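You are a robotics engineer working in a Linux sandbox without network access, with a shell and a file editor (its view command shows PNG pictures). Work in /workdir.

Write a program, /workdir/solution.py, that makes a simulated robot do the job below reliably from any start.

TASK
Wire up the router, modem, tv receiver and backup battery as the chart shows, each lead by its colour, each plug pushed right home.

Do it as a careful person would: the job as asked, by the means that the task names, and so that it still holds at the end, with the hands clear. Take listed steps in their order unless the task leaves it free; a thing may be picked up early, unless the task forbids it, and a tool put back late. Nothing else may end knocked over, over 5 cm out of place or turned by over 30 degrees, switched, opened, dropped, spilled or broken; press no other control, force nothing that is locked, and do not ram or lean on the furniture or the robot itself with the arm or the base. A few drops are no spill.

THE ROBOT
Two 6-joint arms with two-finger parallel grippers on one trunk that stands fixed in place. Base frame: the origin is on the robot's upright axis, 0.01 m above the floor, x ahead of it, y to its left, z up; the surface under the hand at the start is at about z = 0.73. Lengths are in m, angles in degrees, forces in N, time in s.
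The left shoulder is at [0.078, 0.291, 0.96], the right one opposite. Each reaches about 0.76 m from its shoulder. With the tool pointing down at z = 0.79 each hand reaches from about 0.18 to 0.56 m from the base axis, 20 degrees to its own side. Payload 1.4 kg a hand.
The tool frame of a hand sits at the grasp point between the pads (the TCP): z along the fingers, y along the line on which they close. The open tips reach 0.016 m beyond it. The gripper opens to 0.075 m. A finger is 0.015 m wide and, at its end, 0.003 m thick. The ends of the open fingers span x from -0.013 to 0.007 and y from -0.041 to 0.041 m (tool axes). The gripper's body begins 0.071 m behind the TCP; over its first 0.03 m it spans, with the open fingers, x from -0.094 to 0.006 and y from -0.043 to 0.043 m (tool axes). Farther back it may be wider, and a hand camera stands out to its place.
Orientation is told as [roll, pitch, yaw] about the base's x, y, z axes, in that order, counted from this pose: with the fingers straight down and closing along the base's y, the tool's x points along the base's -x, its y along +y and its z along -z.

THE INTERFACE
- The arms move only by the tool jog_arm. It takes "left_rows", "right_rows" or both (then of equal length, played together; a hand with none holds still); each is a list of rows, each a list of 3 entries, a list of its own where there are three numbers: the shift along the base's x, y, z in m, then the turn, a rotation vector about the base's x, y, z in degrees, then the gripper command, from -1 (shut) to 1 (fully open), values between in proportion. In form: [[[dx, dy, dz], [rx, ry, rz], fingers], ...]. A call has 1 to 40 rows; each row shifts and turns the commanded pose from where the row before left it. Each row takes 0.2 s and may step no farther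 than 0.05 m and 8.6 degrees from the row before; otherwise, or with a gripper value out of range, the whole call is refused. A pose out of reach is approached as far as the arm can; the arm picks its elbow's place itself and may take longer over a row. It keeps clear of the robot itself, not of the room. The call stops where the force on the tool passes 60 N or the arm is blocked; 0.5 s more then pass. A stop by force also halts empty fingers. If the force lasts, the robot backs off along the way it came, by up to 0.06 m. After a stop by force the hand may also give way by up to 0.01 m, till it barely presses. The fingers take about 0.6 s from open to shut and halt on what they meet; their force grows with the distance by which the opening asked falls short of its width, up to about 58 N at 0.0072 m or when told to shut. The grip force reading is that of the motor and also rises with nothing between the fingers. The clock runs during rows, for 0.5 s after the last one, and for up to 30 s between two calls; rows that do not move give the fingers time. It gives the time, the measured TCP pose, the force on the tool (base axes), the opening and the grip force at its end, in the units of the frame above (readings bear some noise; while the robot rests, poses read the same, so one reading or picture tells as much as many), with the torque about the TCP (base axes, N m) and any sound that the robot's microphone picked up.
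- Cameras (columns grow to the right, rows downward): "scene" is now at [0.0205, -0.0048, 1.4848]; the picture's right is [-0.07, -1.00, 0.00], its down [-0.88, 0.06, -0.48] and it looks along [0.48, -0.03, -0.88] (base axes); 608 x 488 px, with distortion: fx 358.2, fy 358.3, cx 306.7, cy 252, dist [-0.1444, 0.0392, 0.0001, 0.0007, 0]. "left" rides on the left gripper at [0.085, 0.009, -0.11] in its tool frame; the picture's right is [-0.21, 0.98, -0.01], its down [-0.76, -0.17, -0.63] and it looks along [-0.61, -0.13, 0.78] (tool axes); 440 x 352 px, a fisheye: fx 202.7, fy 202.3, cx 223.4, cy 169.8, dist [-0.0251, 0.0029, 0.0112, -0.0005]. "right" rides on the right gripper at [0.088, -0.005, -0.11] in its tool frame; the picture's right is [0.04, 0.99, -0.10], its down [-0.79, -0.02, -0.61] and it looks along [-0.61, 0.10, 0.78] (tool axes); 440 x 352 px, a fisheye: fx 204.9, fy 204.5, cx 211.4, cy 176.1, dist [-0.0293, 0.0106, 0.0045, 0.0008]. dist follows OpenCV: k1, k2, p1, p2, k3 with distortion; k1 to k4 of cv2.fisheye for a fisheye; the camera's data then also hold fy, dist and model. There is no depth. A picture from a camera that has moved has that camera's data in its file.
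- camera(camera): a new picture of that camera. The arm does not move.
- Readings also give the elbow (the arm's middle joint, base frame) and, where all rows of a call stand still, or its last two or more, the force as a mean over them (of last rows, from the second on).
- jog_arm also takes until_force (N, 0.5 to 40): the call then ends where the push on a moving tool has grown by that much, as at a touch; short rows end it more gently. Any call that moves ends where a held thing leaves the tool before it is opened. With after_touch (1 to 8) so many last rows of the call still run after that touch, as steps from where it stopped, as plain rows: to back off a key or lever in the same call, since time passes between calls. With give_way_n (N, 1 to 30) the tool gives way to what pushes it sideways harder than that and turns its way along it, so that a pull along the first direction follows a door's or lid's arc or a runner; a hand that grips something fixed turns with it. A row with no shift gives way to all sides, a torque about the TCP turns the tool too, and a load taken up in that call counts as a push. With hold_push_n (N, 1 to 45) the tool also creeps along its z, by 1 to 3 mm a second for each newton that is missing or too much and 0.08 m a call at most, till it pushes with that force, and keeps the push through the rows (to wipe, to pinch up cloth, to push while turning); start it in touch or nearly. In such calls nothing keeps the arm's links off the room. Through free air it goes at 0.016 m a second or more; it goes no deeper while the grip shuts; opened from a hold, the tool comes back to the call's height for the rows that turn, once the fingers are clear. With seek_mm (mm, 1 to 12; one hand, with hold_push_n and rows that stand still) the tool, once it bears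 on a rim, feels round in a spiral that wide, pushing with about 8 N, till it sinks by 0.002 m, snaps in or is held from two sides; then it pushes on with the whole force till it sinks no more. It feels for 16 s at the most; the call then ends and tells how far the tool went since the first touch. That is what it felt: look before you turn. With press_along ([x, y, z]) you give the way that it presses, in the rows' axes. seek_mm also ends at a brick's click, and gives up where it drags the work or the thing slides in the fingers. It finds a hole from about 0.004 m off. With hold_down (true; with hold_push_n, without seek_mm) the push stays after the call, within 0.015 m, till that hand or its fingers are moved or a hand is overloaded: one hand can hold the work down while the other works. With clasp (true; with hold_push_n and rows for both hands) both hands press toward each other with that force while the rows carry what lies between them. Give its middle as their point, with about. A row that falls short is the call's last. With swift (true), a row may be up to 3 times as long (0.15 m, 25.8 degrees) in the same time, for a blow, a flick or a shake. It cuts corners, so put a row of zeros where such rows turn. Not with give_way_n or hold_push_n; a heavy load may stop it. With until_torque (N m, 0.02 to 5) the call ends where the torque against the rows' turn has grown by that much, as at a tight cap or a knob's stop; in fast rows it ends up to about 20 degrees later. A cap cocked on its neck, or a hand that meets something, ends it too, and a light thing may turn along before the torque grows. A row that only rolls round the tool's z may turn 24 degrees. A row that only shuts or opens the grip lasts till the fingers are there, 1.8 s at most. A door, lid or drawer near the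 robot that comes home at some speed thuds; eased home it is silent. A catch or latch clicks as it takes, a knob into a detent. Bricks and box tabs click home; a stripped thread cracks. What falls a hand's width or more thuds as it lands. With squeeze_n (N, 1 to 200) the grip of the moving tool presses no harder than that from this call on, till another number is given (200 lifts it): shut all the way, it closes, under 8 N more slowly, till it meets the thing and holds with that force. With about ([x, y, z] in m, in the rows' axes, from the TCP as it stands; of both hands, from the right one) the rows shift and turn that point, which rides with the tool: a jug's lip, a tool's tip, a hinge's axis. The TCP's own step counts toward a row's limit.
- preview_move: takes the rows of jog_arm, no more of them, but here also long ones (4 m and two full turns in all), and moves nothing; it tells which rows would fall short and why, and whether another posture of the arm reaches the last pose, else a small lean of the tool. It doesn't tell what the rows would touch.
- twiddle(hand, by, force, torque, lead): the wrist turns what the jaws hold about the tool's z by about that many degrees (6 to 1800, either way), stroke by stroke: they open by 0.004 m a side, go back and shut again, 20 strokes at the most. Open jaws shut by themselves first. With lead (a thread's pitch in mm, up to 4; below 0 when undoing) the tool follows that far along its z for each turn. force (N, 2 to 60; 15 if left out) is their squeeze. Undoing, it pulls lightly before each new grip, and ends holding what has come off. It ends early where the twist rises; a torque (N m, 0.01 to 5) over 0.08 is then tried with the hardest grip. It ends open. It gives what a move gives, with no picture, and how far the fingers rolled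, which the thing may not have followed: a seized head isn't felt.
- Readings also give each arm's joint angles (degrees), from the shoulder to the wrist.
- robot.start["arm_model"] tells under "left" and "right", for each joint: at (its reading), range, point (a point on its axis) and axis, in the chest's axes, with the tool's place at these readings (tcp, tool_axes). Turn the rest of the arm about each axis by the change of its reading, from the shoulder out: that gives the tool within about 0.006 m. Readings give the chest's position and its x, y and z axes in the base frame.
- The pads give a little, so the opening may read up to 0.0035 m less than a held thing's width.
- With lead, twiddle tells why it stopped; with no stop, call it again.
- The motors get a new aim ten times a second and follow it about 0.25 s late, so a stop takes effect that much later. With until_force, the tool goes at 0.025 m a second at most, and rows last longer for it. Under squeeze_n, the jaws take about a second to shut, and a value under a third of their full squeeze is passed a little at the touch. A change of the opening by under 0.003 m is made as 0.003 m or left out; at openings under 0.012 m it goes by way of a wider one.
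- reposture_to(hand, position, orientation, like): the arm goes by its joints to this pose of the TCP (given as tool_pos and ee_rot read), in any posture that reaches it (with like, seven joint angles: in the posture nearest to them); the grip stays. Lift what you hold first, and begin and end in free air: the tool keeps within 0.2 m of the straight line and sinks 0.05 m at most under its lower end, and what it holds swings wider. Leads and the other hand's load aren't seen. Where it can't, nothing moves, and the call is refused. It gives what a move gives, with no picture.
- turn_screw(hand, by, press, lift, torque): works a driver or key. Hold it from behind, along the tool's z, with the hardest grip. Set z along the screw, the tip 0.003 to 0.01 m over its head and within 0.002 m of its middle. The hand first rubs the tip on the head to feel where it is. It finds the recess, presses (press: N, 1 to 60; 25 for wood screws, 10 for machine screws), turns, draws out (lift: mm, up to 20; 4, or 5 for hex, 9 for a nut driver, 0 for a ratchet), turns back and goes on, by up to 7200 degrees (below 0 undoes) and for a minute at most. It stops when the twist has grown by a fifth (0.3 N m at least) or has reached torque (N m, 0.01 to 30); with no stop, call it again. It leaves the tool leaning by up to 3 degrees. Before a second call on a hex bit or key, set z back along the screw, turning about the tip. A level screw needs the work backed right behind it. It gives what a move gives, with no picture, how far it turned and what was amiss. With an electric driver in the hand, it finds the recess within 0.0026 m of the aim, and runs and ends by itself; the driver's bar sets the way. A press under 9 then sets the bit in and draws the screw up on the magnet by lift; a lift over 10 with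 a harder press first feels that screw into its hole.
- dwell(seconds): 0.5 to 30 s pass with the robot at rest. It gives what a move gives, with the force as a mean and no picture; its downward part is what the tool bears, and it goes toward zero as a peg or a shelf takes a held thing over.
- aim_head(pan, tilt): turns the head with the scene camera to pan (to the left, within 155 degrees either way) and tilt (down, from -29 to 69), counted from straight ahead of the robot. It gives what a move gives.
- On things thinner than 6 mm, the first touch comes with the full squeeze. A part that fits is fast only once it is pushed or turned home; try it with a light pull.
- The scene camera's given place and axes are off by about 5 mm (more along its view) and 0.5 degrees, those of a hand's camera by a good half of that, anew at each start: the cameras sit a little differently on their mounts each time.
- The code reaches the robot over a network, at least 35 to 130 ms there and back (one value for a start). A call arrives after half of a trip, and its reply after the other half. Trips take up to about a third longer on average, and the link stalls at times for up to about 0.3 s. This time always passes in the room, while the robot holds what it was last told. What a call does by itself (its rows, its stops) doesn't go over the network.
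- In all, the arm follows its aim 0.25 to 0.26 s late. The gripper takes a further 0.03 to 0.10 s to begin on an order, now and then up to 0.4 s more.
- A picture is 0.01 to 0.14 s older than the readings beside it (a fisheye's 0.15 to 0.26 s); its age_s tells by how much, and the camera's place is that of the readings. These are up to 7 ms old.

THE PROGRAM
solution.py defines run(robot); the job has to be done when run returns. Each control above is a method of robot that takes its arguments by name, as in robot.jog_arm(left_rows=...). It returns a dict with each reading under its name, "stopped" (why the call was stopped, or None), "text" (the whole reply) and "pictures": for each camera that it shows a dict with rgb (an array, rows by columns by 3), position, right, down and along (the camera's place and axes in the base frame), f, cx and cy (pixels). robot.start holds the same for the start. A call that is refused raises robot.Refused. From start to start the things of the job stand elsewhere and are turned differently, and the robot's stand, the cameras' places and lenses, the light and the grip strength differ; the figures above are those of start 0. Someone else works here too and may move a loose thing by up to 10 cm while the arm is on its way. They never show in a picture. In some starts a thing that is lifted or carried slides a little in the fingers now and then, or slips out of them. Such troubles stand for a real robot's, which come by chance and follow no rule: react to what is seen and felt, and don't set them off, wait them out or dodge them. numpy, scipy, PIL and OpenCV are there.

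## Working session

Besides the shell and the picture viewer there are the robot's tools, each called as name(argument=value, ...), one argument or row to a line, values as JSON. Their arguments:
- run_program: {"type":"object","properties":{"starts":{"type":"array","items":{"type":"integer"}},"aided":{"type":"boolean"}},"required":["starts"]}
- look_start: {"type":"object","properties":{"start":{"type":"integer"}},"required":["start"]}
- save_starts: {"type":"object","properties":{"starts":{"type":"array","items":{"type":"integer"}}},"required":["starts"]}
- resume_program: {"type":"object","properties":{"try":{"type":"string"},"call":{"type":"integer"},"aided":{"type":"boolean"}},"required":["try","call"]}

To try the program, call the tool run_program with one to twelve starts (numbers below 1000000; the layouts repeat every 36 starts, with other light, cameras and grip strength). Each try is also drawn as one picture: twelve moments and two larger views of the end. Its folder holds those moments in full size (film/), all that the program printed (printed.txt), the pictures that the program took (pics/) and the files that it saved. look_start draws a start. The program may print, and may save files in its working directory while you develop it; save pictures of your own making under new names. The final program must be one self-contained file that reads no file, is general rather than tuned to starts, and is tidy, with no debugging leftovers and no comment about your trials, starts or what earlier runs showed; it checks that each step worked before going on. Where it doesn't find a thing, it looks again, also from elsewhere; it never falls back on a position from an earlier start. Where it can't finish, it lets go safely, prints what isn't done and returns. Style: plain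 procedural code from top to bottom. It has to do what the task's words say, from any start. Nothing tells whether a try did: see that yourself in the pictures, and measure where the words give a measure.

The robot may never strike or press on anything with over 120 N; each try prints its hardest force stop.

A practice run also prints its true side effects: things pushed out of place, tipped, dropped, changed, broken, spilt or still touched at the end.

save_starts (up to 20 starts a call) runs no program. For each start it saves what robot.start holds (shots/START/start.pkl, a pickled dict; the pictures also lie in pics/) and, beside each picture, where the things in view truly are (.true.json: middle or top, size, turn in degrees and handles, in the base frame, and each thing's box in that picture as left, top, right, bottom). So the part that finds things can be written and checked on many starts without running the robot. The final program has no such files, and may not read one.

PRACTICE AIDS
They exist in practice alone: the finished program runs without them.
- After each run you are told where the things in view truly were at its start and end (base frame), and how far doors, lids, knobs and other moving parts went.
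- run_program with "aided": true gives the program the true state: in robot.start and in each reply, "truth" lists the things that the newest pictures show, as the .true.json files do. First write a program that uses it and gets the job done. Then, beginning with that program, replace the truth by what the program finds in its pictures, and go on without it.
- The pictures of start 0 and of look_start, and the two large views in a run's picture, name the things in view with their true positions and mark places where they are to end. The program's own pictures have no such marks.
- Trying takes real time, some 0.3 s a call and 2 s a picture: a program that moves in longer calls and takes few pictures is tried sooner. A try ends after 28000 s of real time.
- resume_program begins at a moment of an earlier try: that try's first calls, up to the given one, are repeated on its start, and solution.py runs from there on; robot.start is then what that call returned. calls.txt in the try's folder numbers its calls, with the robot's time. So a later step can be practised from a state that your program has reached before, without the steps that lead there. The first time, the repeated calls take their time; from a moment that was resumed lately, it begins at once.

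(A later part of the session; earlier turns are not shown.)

```bash
cd /workdir/dev; cat src/60_insert.py src/70_main.py; cat xr.py; cat wrap.py; cat build.py
```

```text
# ---------------------------------------------------------------- plugging in

# How hard the nose is held against a box while it feels for the socket, and the arm's stiffness there in N/m.
LIGHT_PUSH = np.array([3.0, 0, 0])
SPRING = np.array([0, 200, 450])


def nose_at(job, grip):
    """Where the held plug's nose is, from the socket's mouth."""
    return (inverse(grip.mouth) @ tool_now(job, grip.hand) @ grip.nose)[:3, 3]


def with_nose_at(grip, offset, axes=np.eye(3)):
    """The tool's pose with the nose at this offset from the socket's mouth."""
    return grip.mouth @ make_pose(offset, axes) @ inverse(grip.nose)


def sight_socket(job, grip, socket):
    """Notes where the socket's mouth lies by the arm's own reckoning, from a picture by the hand's camera."""
    picture = look(job, grip.hand)
    seen = place_hand(job, grip.hand, picture)
    grip.mouth = make_pose(socket.place)
    if seen is not None:
        grip.mouth = tool_now(job, grip.hand) @ inverse(seen) @ grip.mouth
    note("    sight", seen is not None and step_between(make_pose(socket.place), grip.mouth) / U6, "nose", nose_at(job, grip) / MM, dev_plug(job, grip.hand))  # DEV
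    return picture


def press(job, grip, force, rows=3):
    """Lets the nose press with a force, from where the joints stand."""
    joints = joints_now(job, grip.hand)
    goal = joints + job.bias[grip.hand] + lead_for(job, grip.hand, joints, np.asarray(force, float), grip.nose[:3, 3])
    aim_at(job, grip.hand, *np.linspace(joints_for(grip.hand, job.aim[grip.hand]), goal, rows + 1)[1:])


def feel_for_socket(job, grip, sunk):
    """Slides the nose to and fro over the box's front, line by line, till it is deeper than sunk or is held."""
    nose, span = nose_at(job, grip), 2.5 * MM
    drag, way = np.array([0, 1.5, 2.2]), np.array([0, np.sign(nose[1]), -np.sign(nose[2])])
    for _ in range(36):
        if nose[0] > sunk or "snap" in job.sounds:
            return True
        way[1] = -way[1]
        if nose[2] * way[2] > span:
            way[2], span = -way[2], span + 1.5 * MM
        if span > 8 * MM or held_width(job, grip.hand) < 8:
            break
        wanted = np.array([0, way[1] * (1.3 * MM + 0.4 * span) - nose[1], way[2] * 1.1 * MM])
        press(job, grip, LIGHT_PUSH + way * drag + SPRING * wanted)
        moved = nose_at(job, grip) - nose
        nose, sunk = nose + moved, min(sunk, nose[0] + 3 * MM)
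        note("      feel", (nose / MM).round(1), (way * drag)[1:].round(1))  # DEV
        if drag[1] > 3.8 and abs(moved[1]) < 1.2 * MM:
            return True
        drag = np.clip(drag + 0.8 * SPRING * (wanted - moved) * way, 0.3, 7)
    return False


def push_home(job, grip):
    """Pushes the plug on, ever harder and at last rocking it, till it is heard to snap in."""
    lever = grip.nose[:3, :3].T @ (grip.nose[:3, 3] - tips_in_tool(0)[:3, 3])
    droop = np.clip(0.6 * nose_at(job, grip)[2] / lever[0], -8 * DEG, 8 * DEG)
    for force, pitch, yaw in ((6, 0, 0), (10, 0, 0), (13, 0, 0), (16, 0, 0), (18, 0, 0), (17, 4, 0), (17, -4, 0), (18, 0, 3), (18, 0, -3)):
        if "snap" in job.sounds:
            break
        goal = with_nose_at(grip, nose_at(job, grip) + [3 * MM, 0, 0], rot_z(yaw * DEG) @ rot_y(pitch * DEG - droop))
        lead = lead_for(job, grip.hand, joints_to_read(job, grip.hand, goal), np.array([force, 0, 0]), grip.nose[:3, 3])
        ease(job, grip.hand, goal, lead, stride=0.009)
        note("      push", force, pitch, yaw, step_between(grip.mouth, tool_now(job, grip.hand) @ grip.nose) / U6, dev_plug(job, grip.hand))  # DEV
        if job.state["stopped"] or np.linalg.norm(nose_at(job, grip)[1:]) > 10 * MM:
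            break
    press(job, grip, [1, 0, 0], 4)
    press(job, grip, [0, 0, 0], 1)
    note("    rest", (nose_at(job, grip) / MM).round(1), dev_plug(job, grip.hand))  # DEV
    return "snap" in job.sounds


def back_off(job, grip):
    """Draws the nose straight back from the box."""
    for force in (0, 4, 8, 12):
        goal = with_nose_at(grip, nose_at(job, grip) * [0, 1, 1] - [10 * MM, 0, 0])
        ease(job, grip.hand, goal, lead_for(job, grip.hand, joints_now(job, grip.hand), np.array([-force, 0, 0]), grip.nose[:3, 3]))
        if nose_at(job, grip)[0] < -4 * MM:
            return


def nose_from(job, held, kind):
    """The pose in the tool's frame of a plug's nose, from that of the spot under its middle."""
    _, height, length = PLUGS[kind][:3]
    return held @ make_pose(np.array([HALF_BODY + length, 0, height / 2]) * job.size * MM)


def leave_socket(job, hand):
    set_fingers(job, hand, 0.03)
    move(job, hand, shifted(tool_now(job, hand), [-0.008, 0, 0.025]), raised(shifted(tool_now(job, hand), [-0.025, 0, 0])))


def plug_in(job, end, grip):
    """Brings the held plug to its socket and pushes it home; if that fails, it stays in the hand."""
    hand, socket = grip.hand, end.socket
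    grip.nose, grip.mouth = nose_from(job, grip.held, end.kind), make_pose(socket.place)
    before = with_nose_at(grip, [-14 * MM, 0, 0])
    travel(job, hand, before, by=round_the_front(job, hand, before))
    sunk = 2.5 * MM
    for _ in range(2):
        if abs(held_width(job, hand) - PLUGS[end.kind][0]) > 2:
            break
        sight_socket(job, grip, socket)
        job.sounds = job.sounds.replace("snap", "")
        settle(job, hand, with_nose_at(grip, [-5 * MM, 0, 0]), 1.5 * MM)
        ease(job, hand, with_nose_at(grip, [3 * MM, 0, 0]), stride=0.003)
        note("    touch", (nose_at(job, grip) / MM).round(1))  # DEV
        press(job, grip, LIGHT_PUSH)
        note("    light", (nose_at(job, grip) / MM).round(1))  # DEV
        if not feel_for_socket(job, grip, sunk):
            back_off(job, grip)
            break
        if push_home(job, grip):
            socket.filled = True
            note("  IN", socket.name, end.colour, end.kind, hand, "off", (nose_at(job, grip) / MM - [PLUGS[end.kind][2] * job.size, 0, 0]).round(1))  # DEV
            leave_socket(job, hand)
            return True
        sunk = nose_at(job, grip)[0] + 2.5 * MM
        back_off(job, grip)
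    return False


def push_again(job, socket):
    """Feels whether a plug still sits in its socket and pushes it home; tells whether it had come loose."""
    hand = socket.hands[0]
    held = tips_in_tool(TILT) @ make_pose([GRIP_BEHIND * job.size + 2 * MM, 0, 0])
    grip = SimpleNamespace(hand=hand, nose=nose_from(job, held, socket.kind), mouth=make_pose(socket.place))
    home = np.array([PLUGS[socket.kind][2] * job.size * MM, 0, 0])
    job.opening[hand] = 0.028
    travel(job, hand, with_nose_at(grip, home + [-6 * MM, 0, 20 * MM]))
    sight_socket(job, grip, socket)
    settle(job, hand, with_nose_at(grip, home), 1.5 * MM, 3)
    set_fingers(job, hand, 0, 2)
    job.sounds = job.sounds.replace("snap", "")
    socket.filled = held_width(job, hand) > 9
    loose = not socket.filled or push_home(job, grip)
    note("  AGAIN", socket.name, socket.filled, loose)  # DEV
    leave_socket(job, hand)
    return loose


def mend_pulled(job, last):
    """For each plug that was heard to pop, goes over the sockets, from the one last worked at, till it is found."""
    for socket in sorted(filled(job), key=lambda socket: (socket.colour != last.colour, abs(socket.place[1] - last.place[1]))):
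        if "pop" in job.sounds and push_again(job, socket):
            job.sounds = job.sounds.replace("pop", "", 1)
    job.sounds = ""


# ---------------------------------------------------------------- the job

ROUNDS = 60


def survey(job):
    """Finds the boxes and reads the chart, turning the head if need be; tells whether both were made out."""
    pan, tilt = job.state["head pan, tilt"]
    for left, up in ((0, 0), (0, 0), (0, 5), (8, 0), (-8, 0), (0, -5), (14, 8), (-14, 8)):
        if left or up:
            job.state = job.robot.aim_head(pan=pan + left, tilt=min(tilt - up, 68))
        picture = look(job, "scene")
        row = find_row(picture)
        chart = row and read_chart(picture, row[1])
        if chart:
            job.row, job.head, job.size = row
            job.colours, job.chart = chart[0], np.array([chart[1].min(0) - 0.01, chart[1].max(0) + 0.01])
            return True
    return False


def list_sockets(job):
    """The sockets from left to right, each with its lead's colour and the hands that can push a plug into it."""
    sockets = []
    for box in BOXES:
        for label, kind, y in box[8]:
            place, colour = on_box(box, [0, y, SOCKET_Z], job.size), job.colours[len(sockets)]
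            play = {hand: leeway(job, hand, tool_for(place - [0.022, 0, 0.005], 0, TILT)) for hand in SIDE}
            hands = [hand for hand in sorted(SIDE, key=lambda hand: -play[hand]) if play[hand] >= min(8 * DEG, max(play.values()))]
            sockets.append(SimpleNamespace(name=f"{box[0]} {label}", kind=kind, place=place, hands=hands, colour=colour,
                                           side=-1 if colour in job.colours[:len(sockets)] else 1, filled=False))
    return sockets


def next_lead(job):
    """The colour to go on with: from the middle of the table outward, so that each lead is laid over the others."""
    def cost(colour):
        found, ends = job.scene.maps[colour] > 0.4, [socket for socket in job.sockets if socket.colour == colour]
        out = abs(np.median(job.scene.grid[found, 1])) if found.any() else 1
        begun = any(socket.filled for socket in ends) or len(job.tried[colour]) > 0
        return (0 if begun else 0.2 + out - 0.3 * abs(ends[0].place[1] - ends[1].place[1])) + len(job.tried[colour]) // 6

    return min(sorted({socket.colour for socket in job.sockets if not socket.filled}), key=cost)


def next_end(job, colour):
    """The end of a lead to go on with, and its socket: the lead is to keep its bend and trail behind its first plug."""
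    options = []
    for end in loose_ends(job, colour):
        trouble = min((grip.cost for grip in carrying_grips(job, end)), default=20)
        for socket in job.sockets:
            if socket.colour == colour and not socket.filled:
                own, others = windings(end, socket.side)
                leading = (socket.place[1] - end.other.place[1]) * socket.side > 0
                options.append((0.4 * trouble + 0.3 * abs(own - others) + 0.2 * abs(own) - 1.5 * leading, end, socket, own))
    _, end, socket, heading = min(options, key=lambda option: option[0])
    whole_turns = 2 * np.pi * round((heading - end.heading) / (2 * np.pi))
    end.socket, end.heading, end.ways = socket, end.heading + whole_turns, end.ways + whole_turns
    return end


def handle(job, end):
    """Takes an end and plugs it in if it sits right in the hand for that; else lays it down to be taken better."""
    tried = job.tried[end.colour]
    count, grip = len(tried), approach(job, end)
    held = grip is not None and take(job, grip)
    if held and grip.final:
        kinds = {socket.kind for socket in job.sockets if socket.colour == end.colour and not socket.filled}
        misfit, kind = min((abs(held_width(job, grip.hand) - PLUGS[kind][0]), kind) for kind in kinds)
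        if misfit < 1.1:
            set_kind(job, end, kind)
            if grip.hand in end.socket.hands and plug_in(job, end, grip):
                return tried.clear()
    if held:
        lay_down(job, end, grip)
    if len(tried) == count:
        tried.append((grip.spot if grip else end).place)


def wire_up(job):
    """Plugs in one plug after another, looking at the table anew before each grip."""
    for _ in range(ROUNDS):
        if len(filled(job)) == len(job.sockets):
            return
        job.scene = head_view(job)
        end = next_end(job, next_lead(job))
        note("NEXT", end.colour, end.kind, (end.place[:2] / MM).round(), round(end.heading / DEG), round(end.score, 2), "L", len(end.path), "to", end.socket.name, len(job.tried[end.colour]))  # DEV
        handle(job, end)
        mend_pulled(job, end.socket)


def run(robot):
    if "_SNAP" in globals(): return finish(resume(robot))  # DEV
    job = begin(robot)
    for hand in SIDE:
        park(job, hand)
    if not survey(job):
        print("Not done: the boxes and the chart could not be made out, so no lead is plugged in.")
        return
    for hand in SIDE:
        calibrate(job, hand)
        park(job, hand)
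    job.sockets, job.tried = list_sockets(job), {colour: [] for colour in job.colours}
    note("size", job.size, ["".join(h[0] for h in s.hands) for s in job.sockets])  # DEV
    finish(job)  # DEV
def finish(job):  # DEV
    wire_up(job)
    for hand in SIDE:
        park(job, hand)
    look(job, "scene")  # DEV
    for socket in job.sockets:
        if not socket.filled:
            print(f"Not done: the {socket.colour} lead is not plugged into {socket.name}.")
ROUNDS = 22
_finish=finish
def finish(job):
    _finish(job)
    h='left'
    note('RP lag0',lag_of(job,h)/DEG)
    job.state=job.robot.jog_arm(left_rows=[[[0.02,0,0.01],[0,0,5],0.0]])
    note('RP lag1',lag_of(job,h)/DEG)
    try:
        a=job.aim[h]
        job.state=job.robot.reposture_to(hand=h,position=a[:3,3].tolist(),orientation=Rotation.from_matrix(a[:3,:3]@FINGERS_DOWN).as_euler('xyz',degrees=True).tolist(),like=job.state[h+'_joint angles'])
        note('RP lag2',lag_of(job,h)/DEG,job.state['text'][-300:].replace('\n',' | '))
        q=joints_for(h,a)
        for s in(1,-1):
            aim_at(job,h,q+s*4*DEG,q);note('RP lag3',lag_of(job,h)/DEG)
    except job.robot.Refused as e: note('RP refused',e)


import pickle as _pk, sys as _sys, traceback as _tb, copy as _cp
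np.set_printoptions(precision=2,suppress=True,linewidth=200)
_JOB=[None]
class _Log:
    def __init__(s,robot):
        s.r=robot; s.log=[('start',{},dict(robot.start),None,'')]; s.start=robot.start; s.Refused=robot.Refused
    def __getattr__(s,n):
        f=getattr(s.r,n)
        def g(**k):
            r=f(**k); j=_JOB[0]; snap=None
            if j is not None:
                snap=_cp.deepcopy({a:b for a,b in vars(j).items() if a not in('robot','scene','reach')}) if n=='camera' else {'aim':dict(j.aim)}
            e=dict(r)
            if n=='camera': e['pictures']={c:{a:b for a,b in p.items() if a!='rgb'}|{'png':cv2.imencode('.png',p['rgb'])[1]} for c,p in r['pictures'].items()}
            s.log.append((n,k,e,snap,'/'.join(x.name for x in _tb.extract_stack()[-7:-1])))
            return r
        return g
_run=run; _begin=begin; _print=print; _OUT=[None]
def begin(robot):
    _JOB[0]=_begin(robot); return _JOB[0]
def note(*a):
    j=_JOB[0]; _print(f"[{len(j.robot.log)-1} {j.state['clock']}]" if j else '',*a,file=_OUT[0],flush=True)
def print(*a):
    note('PRINT',*a); _print(*a)
def run(robot):
    R=_Log(robot); _OUT[0]=open('out.txt','w')
    try: _run(R)
    except Exception: note(_tb.format_exc()); raise
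    finally:
        _pk.dump(R.log,open('log.pkl','wb')); _OUT[0].close()
U6=np.repeat([MM,DEG],3)
def dev_plug(job,h):
    s=job.state
    P=[t for t in s.get('truth',[]) if 'plug' in t['name']]
    t=min(P,key=lambda t:np.linalg.norm(np.subtract(t['centre'],s[h+'_tool_pos'])),default=None)
    q=joints_now(job,h)
    F=np.linalg.lstsq(np.transpose([lead_for(job,h,q,f,tips_in_tool(0)[:3,3])/FRICTION for f in np.eye(3)]),lag_of(job,h)/FRICTION,rcond=None)[0]
    return f"F{F.round(1)} w{s[h+'_grip_width']/MM:.1f}"+(f" T{t['centre']} {t['yaw']} {t.get('tilt')}" if t else '')
def dev_view(job,p):
    v=p.view;im=np.uint8(np.clip(v.rgb*140,0,255))
    a=(p.place-v.grid[0,0])[1::-1]/v.cell;b=a+np.array([np.sin(p.heading),np.cos(p.heading)])*30
    cv2.line(im,tuple(np.int32(a*16)),tuple(np.int32(b*16)),(255,0,255),1,cv2.LINE_AA,4)
    job.robot.log[-1][2]['view']=cv2.imencode('.jpg',im[::-1,::-1,::-1])[1]
    note('    see',p.kind,(p.place[:2]/MM).round(1),round(wrapped(p.heading)/DEG),'score',round(getattr(p,'score',0),2),'crowd',round(float(crowding(p,-22,24)),2))
import sys,glob,pickle,base64
src=''.join(open(f).read() for f in sorted(glob.glob('/workdir/dev/src/*.py'))).rstrip()+'\n'
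clean=''.join(l for l in src.splitlines(True) if not l.rstrip().endswith('# DEV'))
open('/workdir/dev/lib.py','w').write(src+'def note(*a): print(*a)\n')
a=sys.argv[1:]
extra=''
for x in list(a):
    if ':' in x:
        a.remove(x);r,i=x.split(':');i=int(i)
        L=pickle.load(open(f'/workdir/runs/{r}/log.pkl','rb'))
        assert L[i][0]=='camera',[(k,L[k][0]) for k in range(i-3,i+4)]
        extra=f"\n_SNAP={base64.b64encode(pickle.dumps(L[i][3]))!r}\n"+'''
def resume(robot):
    import base64
    _JOB[0]=SimpleNamespace(**_pk.loads(base64.b64decode(_SNAP)));_JOB[0].robot=robot;_JOB[0].reach={}
    return _JOB[0]
'''
if a:
    if a[0]=='final': open('/workdir/solution.py','w').write(clean)
    else: open('/workdir/solution.py','w').write(src+'\n\n'+''.join(open('/workdir/dev/'+f).read() for f in a if f!='dev')+open('/workdir/dev/wrap.py').read()+extra)
```

```bash
cd /workdir/dev; cat src/40_plugs.py; cat show.sh heads.py ins.py; sed -n 1,45p src/20_row.py
```

```text
# ---------------------------------------------------------------- seeing plugs and leads

# A plug's frame lies in the middle of its body, x toward the metal nose. Millimetres at size 1:
# the body's width and height, then the nose's length, width and height.
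PLUGS = {"round": (12, 12, 9.5, 5.5, 5.5), "network": (14.2, 12, 14, 12, 8.3), "flat": (16, 10, 10, 12.3, 4.5)}
HALF_BODY, LEAD_WIDTH = 13, 4
TRACE_STEP = 5 * MM
HUES = {"red": 358, "yellow": 46, "green": 132, "blue": 218}
FULL_TINTS = {"red": 0.39, "yellow": 0.39, "green": 0.28, "blue": 0.39}
TABLE_X, TABLE_Y = (-0.235, 0.4), (-0.59, 0.59)


def plug_parts(kind, size):
    """Points in a plug's frame whose hulls are its body, its sleeve and its nose."""
    def ring(x, width, height, rounded):
        turn = np.arange(16) * np.pi / 8 if rounded else np.arange(1, 8, 2) * np.pi / 4
        gain = 0.5 if rounded else 0.5 ** 0.5
        return np.c_[turn * 0 + x, gain * width * np.cos(turn), gain * height * np.sin(turn)] * size * MM

    width, height, length, *nose = PLUGS[kind]
    return (np.vstack([ring(x, width, height, kind == "round") for x in (-HALF_BODY, HALF_BODY)]),
            np.vstack([ring(-HALF_BODY, 7, 7, True), ring(-HALF_BODY - 10, 5, 5, True)]),
            np.vstack([ring(x, *nose, kind == "round") for x in (HALF_BODY, HALF_BODY + length)]))


def on_table(points, margin=0.0):
    x, y = points[..., 0], points[..., 1]
    return (x > TABLE_X[0] + margin) & (x < TABLE_X[1]) & (y > TABLE_Y[0] + margin) & (y < TABLE_Y[1] - margin)


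def box_blocks(job, margin=0.0):
    """The lowest and highest corner of each box."""
    return [box_corners(box, job.size, margin)[[0, -1]] for box in BOXES]


def tab_blocks(job):
    """The same for the tabs by which the boxes are screwed down."""
    return [on_box(box, np.array([[-25, -13, 0], [0, 13, 4]]), job.size) for box in BOXES]


def plug_blocks(sockets):
    """The same for plugs that sit in these sockets."""
    return [socket.place + np.array([[-40, -10, -9], [0, 10, 9]]) * MM for socket in sockets]


def filled(job):
    return [socket for socket in job.sockets if socket.filled]


def meets(blocks, eye, points):
    """Which lines of sight, from the eye through the points, run into a block."""
    hit = np.zeros(points.shape[:-1], bool)
    for block in blocks:
        ends = (block - eye) / (points - eye + 1e-12)[..., None, :]
        hit |= np.maximum(ends.min(-2).max(-1), 0) < ends.max(-2).min(-1)
    return hit


def colour_maps(rgb, pale):
    """For each bright colour, from 0 to 1, how much the pixels have of it beyond a pale tint."""
    hue, saturation, value = cv2.split(cv2.cvtColor(np.float32(rgb), cv2.COLOR_RGB2HSV))
    tint = saturation * np.minimum(value / 0.4, 1) - pale
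    return {colour: np.float32(np.clip(tint / FULL_TINTS[colour], 0, 1) * np.clip(2.5 - abs((hue - own + 180) % 360 - 180) / 12, 0, 1))
            for colour, own in HUES.items()}


def table_view(job, picture, camera, free, middle, half, cell, pale, shadow):
    """A picture spread out on the table, with a map from 0 to 1 for each lead's colour, and one for them all."""
    xs, ys = (middle[i] + np.arange(-round(half[i] / cell), round(half[i] / cell) + 1) * cell for i in (0, 1))
    grid = np.stack(np.meshgrid(xs, ys, [6 * MM], indexing="ij"), -1)[:, :, 0]
    pixels = project(picture, camera, grid)
    seen = (sample(np.pad(np.float32(free[1:-1, 1:-1]), 1), pixels) > 0.99) & on_table(grid)
    seen &= ~meets([job.chart] + plug_blocks(filled(job)), camera[:3, 3], grid)
    bare = seen & ~meets(box_blocks(job, 3) + tab_blocks(job), camera[:3, 3], grid)
    rgb = sample(np.float32(picture["rgb"]), pixels) + 4
    white = np.median(rgb[bare], axis=0) if bare.any() else np.float32([128] * 3)
    rgb /= white
    maps = {colour: found * seen for colour, found in colour_maps(rgb, np.where(bare, pale, 0.28)).items()}
    value = rgb.max(-1)
    window = cv2.getStructuringElement(cv2.MORPH_ELLIPSE, (round(16 * MM / cell) * 2 + 1,) * 2)
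    ground = cv2.morphologyEx(np.minimum(cv2.GaussianBlur(value, (0, 0), 2), 1.1) * bare, cv2.MORPH_CLOSE, window)
    darkness, neutral = 1 - value / (ground + 1e-3), np.clip(7 * rgb.min(-1) / value - 4, 0, 1) * bare
    clutter = np.max([*maps.values(), np.clip((darkness - shadow) / 0.25, 0, 1) * neutral], axis=0)
    maps["black"] = np.clip((darkness - 0.2) / 0.3, 0, 1) * neutral
    return SimpleNamespace(grid=grid, cell=cell, eye=camera[:3, 3], seen=seen, bare=bare, maps=maps,
                           rgb=rgb,  # DEV
                           clutter=clutter)


def value_at(view, values, places):
    """What a map of a view holds at some places on the table."""
    cells = (np.reshape(places, (-1, 3)) - view.grid[0, 0])[:, 1::-1] / view.cell
    return sample(np.float32(values), cells.reshape(-1, np.shape(places)[-2], 2)).reshape(np.shape(places)[:-1])


def as_seen(view, points):
    """The places on the table at which points above it show in a view."""
    sights = points - view.eye
    return view.eye + sights * (view.grid[0, 0, 2] - view.eye[2]) / sights[..., 2:]


def head_view(job):
    """The whole table as the head sees it, with both hands out of the way."""
    for hand in SIDE:
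        park(job, hand)
    picture = look(job, "scene")
    return table_view(job, picture, job.head, np.ones(picture["rgb"].shape[:2], bool), (0.02, 0), (0.26, 0.6), 2 * MM, 0.06, 0.2)


def hand_view(job, hand, place):
    """The table round a place as a hand's camera sees it."""
    picture = look(job, hand)
    place_hand(job, hand, picture)
    camera = tool_now(job, hand) @ job.mount[hand]
    return table_view(job, picture, camera, clear_of_hand(job, hand, picture, 1), place, (0.08, 0.08), 0.75 * MM, 0.14, 0.42)


def plug_stencil(view, parts, place, heading):
    """Weights that add up to one on the colour map of a plug that lies at about this place."""
    reach, sight = round(36 * MM / view.cell), place - view.eye

    def shade(points, grown=0.0):
        points = points @ rot_z(heading).T
        flat = (points - points[:, 2:] * sight / sight[2])[:, None, 1::-1] + grown * unit(corners((-1, 0, 1), (-1, 0, 1), [0])[:, :2])
        mask = np.zeros((6 * reach + 3,) * 2, np.float32)
        paint_hull(mask, (flat.reshape(-1, 2) / view.cell + reach) * 3 + 1)
        return cv2.resize(mask, (2 * reach + 1,) * 2, interpolation=cv2.INTER_AREA)

    body, sleeve, nose = parts
    inside, beside = shade(body), 1 - shade(body, 1 * MM)
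    zones = ((0.65, inside * (1 - shade(nose))), (0.35, shade(sleeve, -0.5 * MM) * beside),
             (-0.6, shade(body, 4 * MM) * (1 - inside) * (1 - shade(sleeve, 1 * MM))), (-0.4, shade(nose) * beside))
    return sum(weight * zone / max(zone.sum(), 20 * (MM / view.cell) ** 2) for weight, zone in zones)


def search_plug(job, view, colour, kind, near, reach, headings):
    """The place and heading, within reach of a place, at which a plug fits the view best."""
    span = round(36 * MM / view.cell) + round(reach / view.cell)
    middle = np.round((near[:2] - view.grid[0, 0, :2]) / view.cell)
    known = view.bare if colour == "black" else view.seen
    window = cv2.warpAffine(np.float32(np.where(known, view.maps[colour] ** 1.4, 0.3)), np.c_[np.eye(2), span - middle[::-1]],
                            (2 * span + 1,) * 2, borderValue=0.3)
    parts, place, best = plug_parts(kind, job.size), view.grid[0, 0] + np.r_[middle, 0] * view.cell, None
    for heading in headings:
        scores = cv2.matchTemplate(window, np.float32(plug_stencil(view, parts, place, heading)), cv2.TM_CCORR)
        _, score, _, at = cv2.minMaxLoc(scores)
        if best is None or score > best.score:
            shift = (np.array(at[::-1]) - len(scores) // 2) * view.cell
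            best = SimpleNamespace(colour=colour, kind=kind, view=view, score=score, heading=heading, place=place + np.r_[shift, 0])
    return best


def search_any_plug(job, view, colour, near, reach, heading=None):
    """The same for whichever kind of plug that lead has, lying about at a heading or any way round."""
    kinds = sorted({socket.kind for socket in job.sockets if socket.colour == colour and not socket.filled})
    headings = np.arange(0, 360, 9) * DEG if heading is None else heading + np.arange(-27, 28, 9) * DEG
    rough = max((search_plug(job, view, colour, kind, near, reach, headings) for kind in kinds), key=lambda plug: plug.score)
    return max((search_plug(job, view, colour, kind, rough.place, 4 * MM, rough.heading + np.arange(-8, 9, 2) * DEG) for kind in kinds),
               key=lambda plug: plug.score)


def find_plugs(job, view, colour):
    """What looks like plugs of a colour on the table, the clearest first."""
    thick = cv2.GaussianBlur(np.float32(view.maps[colour]), (0, 0), 5 * MM / view.cell)
    found = []
    while thick.max() > 0.45 and len(found) < 8:
        place = view.grid[np.unravel_index(thick.argmax(), thick.shape)]
        thick[np.linalg.norm(view.grid - place, axis=-1) < 16 * MM] = 0
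        found.append(search_any_plug(job, view, colour, place, 14 * MM))
    plugs = []
    for plug in sorted(found, key=lambda plug: -plug.score):
        offsets = [abs((plug.place - other.place) @ rot_z(other.heading)) for other in plugs]
        if plug.score > 0.35 and all(along > 24 * MM or across > 9 * MM for along, across, _ in offsets):
            plugs.append(plug)
    return plugs


def crowding(spot, first, last):
    """How much lies beside a stretch of a plug or lead, in mm along it, where the fingers have to go."""
    edge = PLUGS.get(spot.kind, [LEAD_WIDTH])[0] / 2 + 3.3 * spot.view.cell / MM
    sides = np.array([corners(np.arange(first, last + 1, 1.5), side * np.linspace(edge, edge + 8, 6), [0]) for side in (1, -1)])
    return value_at(spot.view, spot.view.clutter, spot.place + sides * MM @ rot_z(spot.heading).T).mean(1).max()


def search_lead(view, spot):
    """The stretch of a lead that lies nearest to a spot and runs about its way."""
    line = corners(np.arange(-12, 13, 2), (-1, 1), [0]) * MM
    options = list(product(np.arange(-9, 9.1, 0.75) * MM, spot.heading + np.arange(-24, 25, 4) * DEG))
    across = rot_z(spot.heading)[:, 1]
    scores = value_at(view, view.maps[spot.colour], [spot.place + aside * across + line @ rot_z(way).T for aside, way in options]).mean(1)
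    best = np.argmax(scores - 25 * np.abs(options)[:, 0])
    return SimpleNamespace(colour=spot.colour, kind="lead", view=view, score=scores[best], heading=options[best][1],
                           place=spot.place + options[best][0] * across)


def trace_lead(view, colour, start, heading):
    """Follows a lead from the middle of a plug with this heading; gives places along it and its way at each."""
    lead = cv2.GaussianBlur(view.maps[colour], (0, 0), 0.8)
    crest = np.clip(3 * lead / (cv2.dilate(lead, np.ones((3, 3))) + 0.01) - 1.5, 0, 1)
    found = np.minimum(lead / 0.3, np.where(cv2.blur(lead, (7, 7)) < 0.55, 1, 0.65)) * crest - 0.5
    gains = np.float32(np.where(view.bare & (view.clutter < lead + 0.25), found, np.maximum(found, -0.08)))
    bends = np.linspace(-30, 30, 9) * DEG
    ways = np.full((1, 5), heading + np.pi)
    paths = start + direction(ways) * np.arange(5)[:, None] * TRACE_STEP
    scores, best = np.zeros(1), (0, paths[0], ways[0])
    while scores.max() > best[0] - 5 and ways.shape[1] < 140:
        way, parent = (ways[:, -1:] + bends).ravel(), np.repeat(np.arange(len(ways)), len(bends))
        place = paths[parent, -1] + direction(way) * TRACE_STEP
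        score = (scores[:, None] - 2 * bends ** 2).ravel() + value_at(view, gains, place)
        order = np.argsort(-score)
        states = np.round(np.c_[place[:, :2] / (3 * MM), way / (15 * DEG)]) @ [1e6, 1e3, 1]
        kept = order[np.sort(np.unique(states[order], return_index=True)[1])[:300]]
        again = (np.linalg.norm(paths[parent[kept], :-3] - place[kept, None], axis=-1) < 6 * MM).any(1)
        scores = score[kept] - 0.9 * again
        paths, ways = np.hstack([paths[parent[kept]], place[kept, None]]), np.c_[ways[parent[kept]], way[kept]]
        if scores.max() > best[0]:
            best = scores.max(), paths[scores.argmax()], ways[scores.argmax()]
    return best[1:]


def end_of(view, colour, start, heading):
    """The far end of a lead, as a plug that could not be made out."""
    path, ways = trace_lead(view, colour, start, heading)
    return SimpleNamespace(colour=colour, kind=None, view=view, score=0, place=path[-3], heading=ways[-5:-2].mean())


def loose_ends(job, colour):
    """The ends of a lead that are in no socket, each with the lead's path from it and with the other end."""
    view = job.scene
    seated = [SimpleNamespace(place=as_seen(view, socket.place - [HALF_BODY * MM, 0, 0]), heading=0.0, seated=True)
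              for socket in filled(job) if socket.colour == colour]
    ends = find_plugs(job, view, colour)[:4]
    for end in ends:
        end.path, end.ways = trace_lead(view, colour, end.place, end.heading)
    ends = sorted((end for end in ends if end.score + len(end.path) / 40 > 1.15),
                  key=lambda end: -end.score - min(len(end.path), 25) / 60)[:2 - len(seated)]
    while len(ends + seated) < 2:
        if ends + seated:
            end = end_of(view, colour, (ends + seated)[0].place, (ends + seated)[0].heading)
        else:
            clearest = view.grid.reshape(-1, 3)[(cv2.blur(view.maps[colour], (25, 25)) * view.maps[colour]).argmax()]
            end = end_of(view, colour, clearest, max(np.arange(0, 360, 30) * DEG, key=lambda way: value_at(
                view, view.maps[colour], clearest - direction(way) * np.arange(8)[:, None] * TRACE_STEP).sum()))
        end.path, end.ways = trace_lead(view, colour, end.place, end.heading)
        ends.append(end)
    for end, other in zip(ends, (ends + seated)[::-1]):
        end.other, end.seated = other, False
    return ends


def windings(end, side):
    """The headings of a lead's two ends, counted so that turning both to nought leaves no loop in it.

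    The side is 1 if this end goes into the left one of the lead's sockets, else -1. The strands of
    a lead that lies loose are taken to touch where they seem to cross.
    """
    other, first = end.other, min(20, len(end.path) - 1)
    tail = other.place - 0.03 * direction(other.heading)
    away = np.linalg.norm(end.path - tail, axis=1)
    by = end.path[:first + away[first:].argmin() - 2] if other.seated else end.path[[0, 4, 4 + away[4:].argmax()]]
    x, y, _ = np.diff([*by, tail, other.place], axis=0).T
    ways = np.unwrap(np.arctan2(y, x))
    others = wrapped(other.heading + side * 45 * DEG) - side * 45 * DEG
    return others + side * np.pi - ways[-1] + ways[0], others


#!/bin/bash
# show.sh run from to [grep -v pattern]
awk -v a=$2 -v b=$3 '{n=substr($1,2)+0; if(n>=a&&n<=b) print}' /workdir/runs/$1/out.txt | sed -E 's/np.float(64|32)//g; s/array//g; s/ +/ /g; s/\[ /[/g; s/^\[([0-9]+) [0-9.]+\]/\1/; s/\. /.0 /g' | grep -vE "${4:-zzzz}" | cut -c1-${W:-150}
from lib import *
from geo import *
import sys
r=sys.argv[1];a,b=int(sys.argv[2]),int(sys.argv[3]);y0,y1=(float(sys.argv[4]),float(sys.argv[5])) if len(sys.argv)>5 else (-.6,.6)
L=load(r);ims=[];last=-9
for i,pic in pics(L,'scene'):
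    if not a<=i<=b or L[i][3] is None or 'head' not in L[i][3]: continue
    if i==last+1: last=i;continue
    last=i;job=jobat(L,i);c=.002
    g=np.stack(np.meshgrid(np.arange(.18,-.30,-c),np.arange(y1,y0,-c),[.006],indexing='ij'),-1)[:,:,0]
    im=sample(pic['rgb'],project(pic,job.head,g));im=np.uint8(np.clip(im*(150/np.median(im)),0,255));cv2.putText(im,str(i),(3,14),0,.5,(255,0,255));ims.append(np.pad(im,((1,1),(1,1),(0,0))))
n=max(1,1850//ims[0].shape[1]);n=min(n,len(ims));ims+=[ims[0]*0]*(-len(ims)%n)
save('/tmp/m.png',np.vstack([np.hstack(ims[i:i+n]) for i in range(0,len(ims),n)]))
import sys,re
for r in sys.argv[1:]:
    cur=None;col='';sh='';fl=''
    for l in open(f'/workdir/runs/{r}/out.txt'):
        if not l.startswith('['): continue
        i=l[1:].split()[0];t=l.split(']',1)[1];v=[[round(float(x)) for x in g.split()[:3]] for g in re.findall(r'\[([-0-9. e+]+)\]',t)]
        w=t.split()
        if w[0]=='NEXT': col=w[1]
        if w[0]=='down:': fl=w[2]
        if w[0]=='shut:': sh=f'fl{fl} w{w[2]} a{w[4]} t{w[-1]}'
        if w[0]=='sight':
            if cur is None: cur=f'{i} {col} {sh} t{w[-1]}'
            cur+=' |';n=0
        if cur is None: continue
        if w[0]=='light': cur+=f' L{v[0]}';last=v[0]
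        if w[0]=='feel': n+=1;last=v[0]
        if w[0]=='push':
            if w[1]=='6' and n: cur+=f' f{n}{last}';n=0
            p=f' P{w[1]},{w[2]},{w[3]}'
        if w[0]=='rest': cur+=f'{p} R{v[0]}'
        if w[0] in('IN','lay'): print((cur+(f' f{n}' if n else '')+' '+w[0]).replace(', ',','));cur=None
# ---------------------------------------------------------------- the row of boxes

# The boxes keep their middles whatever their size. Millimetres at size 1:
# name, middle y, width, depth, height, shade, the name's (y, depth, width, height) on the lid,
# the same for the vents, and the sockets from left to right as (label, kind, y).
BOXES = [
    ("TV RECEIVER", 235, 110, 100, 57.8, 35, (0.5, 25.6, 86.6, 9.5), None,
     [("POWER", "round", 26.15), ("LAN", "network", -26.4)]),
    ("ROUTER", 85, 150, 100, 58, 190, (-0.1, 25.3, 113.4, 20.2), (2.35, 69.7, 104.8, 37),
     [("LAN", "network", 50.6), ("WAN", "network", 0), ("POWER", "round", -50.45)]),
    ("BACKUP BATTERY", -85, 150, 100, 62.1, 70, (-0.65, 25.45, 117, 9.7), (2.35, 69.7, 104.8, 37),
     [("5 V", "flat", 50.6), ("9 V", "round", 0.1), ("12 V", "round", -50.4)]),
    ("MODEM", -235, 110, 90, 58.1, 160, (0.6, 23.15, 84.4, 16.4), (1.8, 62.6, 76.9, 33.1),
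     [("POWER", "round", 26.5), ("LAN", "network", -26)]),
]
LABELS = {"POWER": (0.1, 39.8, 8), "LAN": (0, 30.6, 10.7), "WAN": (0.8, 36, 11),
          "5 V": (0.25, 23.5, 11), "9 V": (0, 23.1, 11), "12 V": (-0.2, 31.8, 11)}
MOUTHS = {"round": (6.2, 6.2), "network": (13, 9.3), "flat": (13.3, 5.4)}
SOCKET_Z, LABEL_Z = 28, 46.8
DOTS_PER_MM = 4


def draw_mark(what, width, height, shade, margin):
    """A drawing of a socket, the vents or a word, with a margin of the box's shade round it."""
    shape = round((height + 2 * margin) * DOTS_PER_MM), round((width + 2 * margin) * DOTS_PER_MM)
    y, x = (np.indices(shape) - (np.reshape(shape, (2, 1, 1)) - 1) / 2) / DOTS_PER_MM
    outside = np.hypot(x, y) - width / 2 if what == "round" else np.maximum(abs(x) - width / 2, abs(y) - height / 2)
    drawing = np.full(shape, shade, np.float32)
    if what in MOUTHS:
        drawing[outside < 0.5] = 130
        drawing[outside < 0] = 25
    elif what == "vents":
        pitch = width * 0.12
        drawing[(outside < 0) & (abs(x - np.round(x / pitch) * pitch) < width / 52)] = 25
    else:
        word = Image.new("L", (1300, 200))
        ImageDraw.Draw(word).text((20, 20), what, font=ImageFont.load_default(120), fill=255, stroke_width=3)
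        ink = np.pad(np.float32(word.crop(word.getbbox())) / 255, 1)
        ink = sample(ink, np.dstack([(x / width + 0.5) * (ink.shape[1] - 2), (y / height + 0.5) * (ink.shape[0] - 2)]) + 0.5)
        drawing += ink * ((200 if shade < 100 else 25) - shade)
    return cv2.GaussianBlur(drawing, (0, 0), 0.3 * DOTS_PER_MM)


def on_box(box, offset, size):
    """The place of a point given in mm from the foot of the middle of a box's front."""
```

```bash
cd /workdir/dev; W=170 ./show.sh 018_start36 28 110 2>&1 | head -90; ls ../runs | tail -8
```

```text
29 size 0.9991395103941999 ['l', 'l', 'lr', 'lr', 'lr', 'rl', 'rl', 'r', 'r', 'r']
30 NEXT green round [-84.0 156.] 61 0.73 L 85 to BACKUP BATTERY 9 V 0
30 grip ('right', 'FINAL')
32 see round [-84.0 160.5] 61 score 0.9 crowd 0.0
35 down: floor 0.8 miss [4.29 -0.09 -0.05] F[2.2 3.4 -6.0 ] w23.0 T[0.402, 0.135, 0.736] -32.0 90
38 down: floor 1.2 miss [1.8 -1.33 0.01] F[1.6 2.4 -5.0 ] w23.0 T[0.402, 0.135, 0.736] -32.0 90
39 shut: width 12.0 ahead 12.7 z 1.4 F[1.7 2.3 -5.1] w11.1 T[0.399, 0.137, 0.736] -31.0 90
42 sight [0.48 -1.04 0.5 0.08 -0.28 -0.27] nose [-14.82 7.52 7.33] F[2.8 0.3 -5.3] w11.1 T[0.436, -0.098, 0.766] -91.0 91
45 touch [1.8 -1.0 -0.1]
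46 light [5.1 0.1 2.0 ]
47 push 6 0 0 [5.2 -0.73 1.13 -0.22 -1.45 0.11] F[7.4 -0.0 -2.6] w11.1 T[0.456, -0.105, 0.759] -92.0 92
48 push 10 0 0 [6.18 -2.08 0.6 -0.23 -1.71 0.02] F[11.4 0.3 -3.7] w11.1 T[0.456, -0.105, 0.759] -92.0 93
49 push 13 0 0 [6.28 -2.98 0.15 -0.28 -1.53 0.06] F[14.0 0.2 -3.8] w11.1 T[0.456, -0.106, 0.758] -92.0 93
50 push 16 0 0 [8.1 -3.74 -0.73 0.05 -1.67 0.0 ] F[16.3 0.1 -3.0 ] w11.1 T[0.458, -0.106, 0.757] -92.0 93
51 push 18 0 0 [8.5 -4.18 -1.23 -0.01 -1.74 0.04] F[17.9 -0.0 -3.1] w11.1 T[0.459, -0.106, 0.757] -92.0 93
52 push 17 4 0 [8.79 -4.06 -1.63 0.19 1.87 0.22] F[16.5 -0.1 -3.0 ] w11.1 T[0.459, -0.106, 0.759] -91.0 89
53 push 17 -4 0 [9.86 -3.49 0.4 -0.18 -5.19 0.06] F[16.8 -0.1 0.5] w11.1 T[0.46, -0.106, 0.756] -92.0 96
54 push 18 0 3 [10.13 -3.95 -1.5 -0.33 -2.02 2.8 ] F[17.5 -0.1 -2.5] w11.1 T[0.46, -0.107, 0.757] -89.0 93
55 push 18 0 -3 [9.86 -4.13 -1.29 -0.12 -1.71 -2.67] F[18.1 0.0 -3.1] w11.1 T[0.46, -0.105, 0.757] -94.0 93
57 rest [9.8 1.1 0.0 ] F[0.5 -0.2 -0.7] w11.1 T[0.46, -0.105, 0.757] -94.0 93
62 sight [-1.3 4.19 1.42 0.47 -0.53 0.65] nose [10.03 0.01 0.27] F[-20.3 -1.8 11.6] w11.1 T[0.46, -0.105, 0.757] -94.0 93
65 touch [12.0 -1.8 1.4]
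66 light [12.8 -4.4 0.9]
67 push 6 0 0 [13.47 -6.55 0.54 -0.24 -0.58 -0.24] F[5.9 0.2 -2.2] w11.1 T[0.46, -0.106, 0.759] -91.0 89
68 push 10 0 0 [13.73 -7.43 0.42 -0.43 -0.46 0.2 ] F[10.9 0.7 -3.1] w11.1 T[0.46, -0.106, 0.759] -91.0 89
69 push 13 0 0 [13.8 -7.97 0.3 -0.42 -0.38 0.12] F[14.0 0.9 -3.8] w11.1 T[0.46, -0.107, 0.759] -91.0 89
70 push 16 0 0 [14.1 -8.47 0.08 -0.4 -0.39 0.23] F[16.7 0.8 -3.5] w11.1 T[0.46, -0.107, 0.759] -90.0 89
71 push 18 0 0 [14.08 -8.89 -0.04 -0.44 -0.38 0.17] F[18.3 0.8 -3.8] w11.1 T[0.46, -0.107, 0.759] -90.0 89
72 push 17 4 0 [13.61 -8.89 -1.22 0.08 3.0 0.13] F[15.5 0.0 -1.7] w11.1 T[0.46, -0.107, 0.76] -90.0 86
73 push 17 -4 0 [14.25 -8.27 1.16 -0.3 -4.46 0.35] F[15.2 -0.1 2.4] w11.1 T[0.461, -0.107, 0.757] -90.0 93
74 push 18 0 3 [14.22 -8.72 -0.42 0.23 -0.63 2.67] F[16.6 -0.4 -1.3] w11.1 T[0.461, -0.107, 0.759] -88.0 89
75 push 18 0 -3 [14.26 -9.1 -0.15 -0.4 -0.98 -2.73] F[16.8 0.1 -1.8] w11.1 T[0.461, -0.106, 0.759] -93.0 89
77 rest [14.2 -4.8 0.5] F[-1.0 -0.2 1.5] w11.1 T[0.461, -0.106, 0.759] -93.0 89
81 lay at [-101.0 50.] from 61 to -10 cost 0.7
82 laid F[2.0 0.3 -4.0 ] w11.1 T[0.375, 0.036, 0.741] -102.0 92
86 NEXT green round [-104.0 54.] 13 0.76 L 28 to BACKUP BATTERY 9 V 1
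86 grip ('right', 'FINAL')
88 see round [-100.3 57.8] 13 score 0.92 crowd 0.0
91 down: floor 1.9 miss [-1.63 -2.2 0.01] F[3.1 1.6 -7.2] w23.0 T[0.375, 0.037, 0.736] -79.0 90
92 shut: width 12.0 ahead 8.6 z 2.0 F[2.9 1.4 -7.0 ] w11.1 T[0.375, 0.041, 0.736] -78.0 90
95 sight [1.68 -0.96 1.02 0.16 -0.19 -0.21] nose [-16.42 3.51 7.34] F[2.7 0.5 -5.7] w11.1 T[0.435, -0.102, 0.765] -92.0 91
98 touch [0.3 0.2 -0.8]
99 light [4.0 1.0 1.6]
100 push 6 0 0 [3.96 0.17 0.92 -0.52 -1.64 0.03] F[7.5 0.6 -3.7] w11.1 T[0.455, -0.105, 0.759] -92.0 92
101 push 10 0 0 [4.83 -1.84 0.03 -0.3 -1.38 0.12] F[10.9 0.5 -3.4] w11.1 T[0.456, -0.105, 0.759] -92.0 92
102 push 13 0 0 [5.35 -2.69 -0.3 -0.37 -1.5 0.18] F[14.4 0.6 -4.8] w11.1 T[0.457, -0.106, 0.758] -92.0 92
103 push 16 0 0 [7.42 -3.41 -0.74 -0.12 -1.66 0.07] F[16.0 0.3 -3.6] w11.1 T[0.458, -0.106, 0.758] -92.0 92
104 push 18 0 0 [8.02 -4.05 -1.05 -0.17 -1.72 0.21] F[17.9 0.2 -3.9] w11.1 T[0.459, -0.106, 0.758] -92.0 92
105 push 17 4 0 [7.79 -3.87 -1.68 0.12 2.42 0.23] F[16.8 0.2 -3.7] w11.1 T[0.459, -0.106, 0.759] -91.0 88
106 push 17 -4 0 [8.87 -3.28 0.57 -0.35 -5.46 0.22] F[15.4 -0.2 2.0 ] w11.1 T[0.46, -0.106, 0.756] -92.0 96
107 push 18 0 3 [8.88 -3.89 -1.33 -0.47 -1.91 3.06] F[17.6 0.1 -3.5] w11.1 T[0.46, -0.107, 0.758] -89.0 93
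108 push 18 0 -3 [9.06 -4.2 -1.14 -0.28 -1.78 -2.5 ] F[17.6 0.2 -3.1] w11.1 T[0.46, -0.105, 0.758] -94.0 92
110 rest [8.6 1.1 -0.1] F[-0.1 -0.2 -0.1] w11.1 T[0.46, -0.105, 0.758] -94.0 92
014_start0
015_start0
016_start0
016_start4
018_start36
018_start38
018_start39
018_start41
```

```bash
cd /workdir/dev; python3 ins.py 018_start36 018_start41 | cut -c1-170; W=170 ./show.sh 018_start36 0 2000 | grep -B8 " IN " | head -40; ls ../runs/018_start36 ; tail -30 ../runs/018_start36/printed.txt
```

```text
42 green fl1.2 w12.0 a12.7 t90 t91 | L[5,0,2] P18,0,-3 R[10,1,0] | L[13,-4,1] P18,0,-3 R[14,-5,0] lay
95 green fl1.9 w12.0 a8.6 t90 t91 | L[4,1,2] P18,0,-3 R[9,1,0] | L[5,1,2] f10[4,-2,-1] P18,0,-3 R[10,-3,0] lay
156 green fl1.5 w12.0 a9.7 t90 t91 | L[3,-2,0] P18,0,-3 R[8,0,-1] | L[4,-2,0] f9[5,-3,0] P18,0,-3 R[9,-2,-2] lay
217 green fl1.7 w11.8 a9.4 t90 t91 | L[4,-2,2] P18,0,-3 R[9,0,0] | L[5,-2,2] f9[5,-1,2] P18,0,-3 R[10,-2,1] lay
276 green fl1.2 w12.0 a11.0 t90 t91 | L[4,0,1] P18,0,-3 R[9,0,0] | L[5,-1,2] f11[6,-3,-1] P18,0,-3 R[11,-3,-1] lay
337 green fl1.6 w12.0 a10.3 t90 t91 | L[3,-1,1] P18,0,-3 R[8,1,-1] | L[4,-1,2] f27[3,1,1] P18,0,-3 R[3,5,4] lay
436 red fl0.3 w12.0 a9.1 t90 t91 | L[4,-1,0] P18,0,-3 R[9,0,0] | L[5,-1,1] f36 lay
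510 red fl1.1 w12.0 a9.7 t90 t91 | L[4,-1,0] P18,0,-3 R[9,0,0] | L[6,-2,1] f36 lay
585 red fl2.0 w12.1 a7.9 t90 t91 | L[4,-1,0] P18,0,-3 R[10,-1,0] | L[1,1,-1] f36 lay
660 red fl1.2 w12.0 a10.3 t90 t91 | L[2,0,0] f2[3,1,0] P18,0,-3 R[8,0,-1] | L[10,3,2] f36 lay
764 yellow fl0.3 w14.2 a12.8 t91 t91 | L[8,1,3] P18,0,-3 R[5,2,-2] | L[7,2,3] f12[7,-1,3] P18,0,-3 R[7,-3,0] lay
822 yellow fl1.2 w14.2 a9.5 t90 t90 | L[4,-5,2] P18,0,0 R[2,-6,2] | L[6,0,4] P18,0,-3 R[3,1,6] lay
865 yellow fl0.8 w14.1 a10.3 t92 t93 | L[4,1,2] P18,0,-3 R[11,1,-1] | L[4,0,1] f11[3,-1,2] P18,0,-3 R[3,-3,-2] lay
921 yellow fl1.1 w14.2 a10.1 t90 t91 | L[4,-1,1] P17,-4,0 R[16,1,1] IN
947 yellow fl2.4 w14.2 a9.2 t87 t88 | L[7,1,2] P18,0,3 R[18,1,0] IN
39 green fl1.7 w11.9 a10.8 t90 t91 | L[5,0,3] P18,0,-3 R[12,0,0] | L[6,0,3] f15[8,-4,-6] P18,0,-3 R[12,-3,-4] lay
106 green fl2.2 w11.8 a9.8 t90 t91 | L[4,0,0] P18,0,-3 R[10,1,0] | L[12,-3,1] f14[13,-4,1] P18,0,-3 R[14,-3,1] lay
173 green fl1.6 w11.8 a12.3 t90 t91 | L[4,0,3] P18,0,-3 R[10,0,0] | L[4,1,2] f36 lay
246 green fl1.6 w11.8 a12.1 t90 t91 | L[4,-2,0] P18,0,-3 R[9,0,0] | L[4,-1,2] f36 lay
321 green fl0.9 w11.8 a13.8 t90 t91 | L[3,0,2] P18,0,-3 R[8,1,0] | L[4,1,0] f36 lay
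395 green fl0.8 w11.8 a12.1 t90 t91 | L[5,1,1] P18,0,-3 R[10,1,0] | L[4,0,1] f36 lay
570 yellow fl1.0 w14.3 a10.0 t90 t92 | L[2,-2,-1] f1[3,2,-1] P18,0,-3 R[16,0,0] IN
927 push 10 0 0 [8.07 -0.12 -1.47 -0.11 -0.87 0.15] F[16.2 -0.1 -11.3] w13.2 T[0.451, -0.282, 0.758] 88.0 91
928 push 13 0 0 [9.83 -0.63 -1.85 0.01 -0.49 -0.12] F[17.9 0.3 -10.6] w13.2 T[0.452, -0.282, 0.758] 88.0 91
929 push 16 0 0 [10.25 -0.79 -2.03 -0.08 -0.35 -0.09] F[21.3 -0.0 -11.5] w13.2 T[0.453, -0.282, 0.758] 88.0 91
930 push 18 0 0 [10.59 -0.91 -2.27 -0.01 -0.41 -0.03] F[23.2 0.1 -11.7] w13.2 T[0.453, -0.282, 0.758] 88.0 91
931 push 17 4 0 [10.53 -0.75 -2.69 0.32 3.27 0.1 ] F[20.3 0.2 -9.8] w13.2 T[0.454, -0.282, 0.759] 88.0 87
932 heard snap
932 push 17 -4 0 [15.24 -0.03 -0.01 -0.02 -4.54 0.0 ] F[23.3 -0.2 -8.6] w13.2 T[0.458, -0.282, 0.758] 88.0 93
934 rest [16.4 0.9 0.8] F[4.5 0.0 -6.1] w13.2 T[0.458, -0.282, 0.758] 88.0 93
934 IN MODEM LAN yellow network right off [2.4 0.9 0.8]
--
954 push 13 0 0 [13.44 2.7 -0.47 -0.25 -2.58 0.24] F[11.7 0.2 -1.1] w13.2 T[0.468, 0.064, 0.758] 87.0 90
955 push 16 0 0 [13.56 3.24 -1.0 -0.16 -1.74 -0.23] F[15.7 0.0 -2.6] w13.2 T[0.469, 0.064, 0.759] 87.0 89
956 push 18 0 0 [13.49 3.53 -0.62 -0.15 -1.8 -0.17] F[17.6 0.1 -2.3] w13.2 T[0.469, 0.064, 0.759] 87.0 89
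957 push 17 4 0 [13.62 3.5 -2.05 0.33 1.98 -0.07] F[16.5 -0.3 -2.6] w13.2 T[0.469, 0.064, 0.76] 87.0 86
958 push 17 -4 0 [14.64 3.27 -0.17 0.34 -5.26 -0.2 ] F[17.3 -0.3 0.3] w13.2 T[0.469, 0.064, 0.757] 87.0 93
959 heard snap
959 push 18 0 3 [17.95 3.79 -1.19 -0.18 -2.75 2.48] F[16.1 -0.2 -1.8] w13.2 T[0.473, 0.063, 0.758] 89.0 91
961 rest [18.2 0.6 -0.0 ] F[0.2 -0.1 -0.1] w13.2 T[0.473, 0.063, 0.758] 89.0 91
961 IN ROUTER WAN yellow network left off [4.2 0.6 -0.0 ]
calls.txt
film
film.png
log.pkl
out.txt
pics
printed.txt
solution.py
Not done: the red lead is not plugged into TV RECEIVER POWER.
Not done: the blue lead is not plugged into TV RECEIVER LAN.
Not done: the blue lead is not plugged into ROUTER LAN.
Not done: the green lead is not plugged into ROUTER POWER.
Not done: the red lead is not plugged into BACKUP BATTERY 5 V.
Not done: the green lead is not plugged into BACKUP BATTERY 9 V.
Not done: the black lead is not plugged into BACKUP BATTERY 12 V.
Not done: the black lead is not plugged into MODEM POWER.
```

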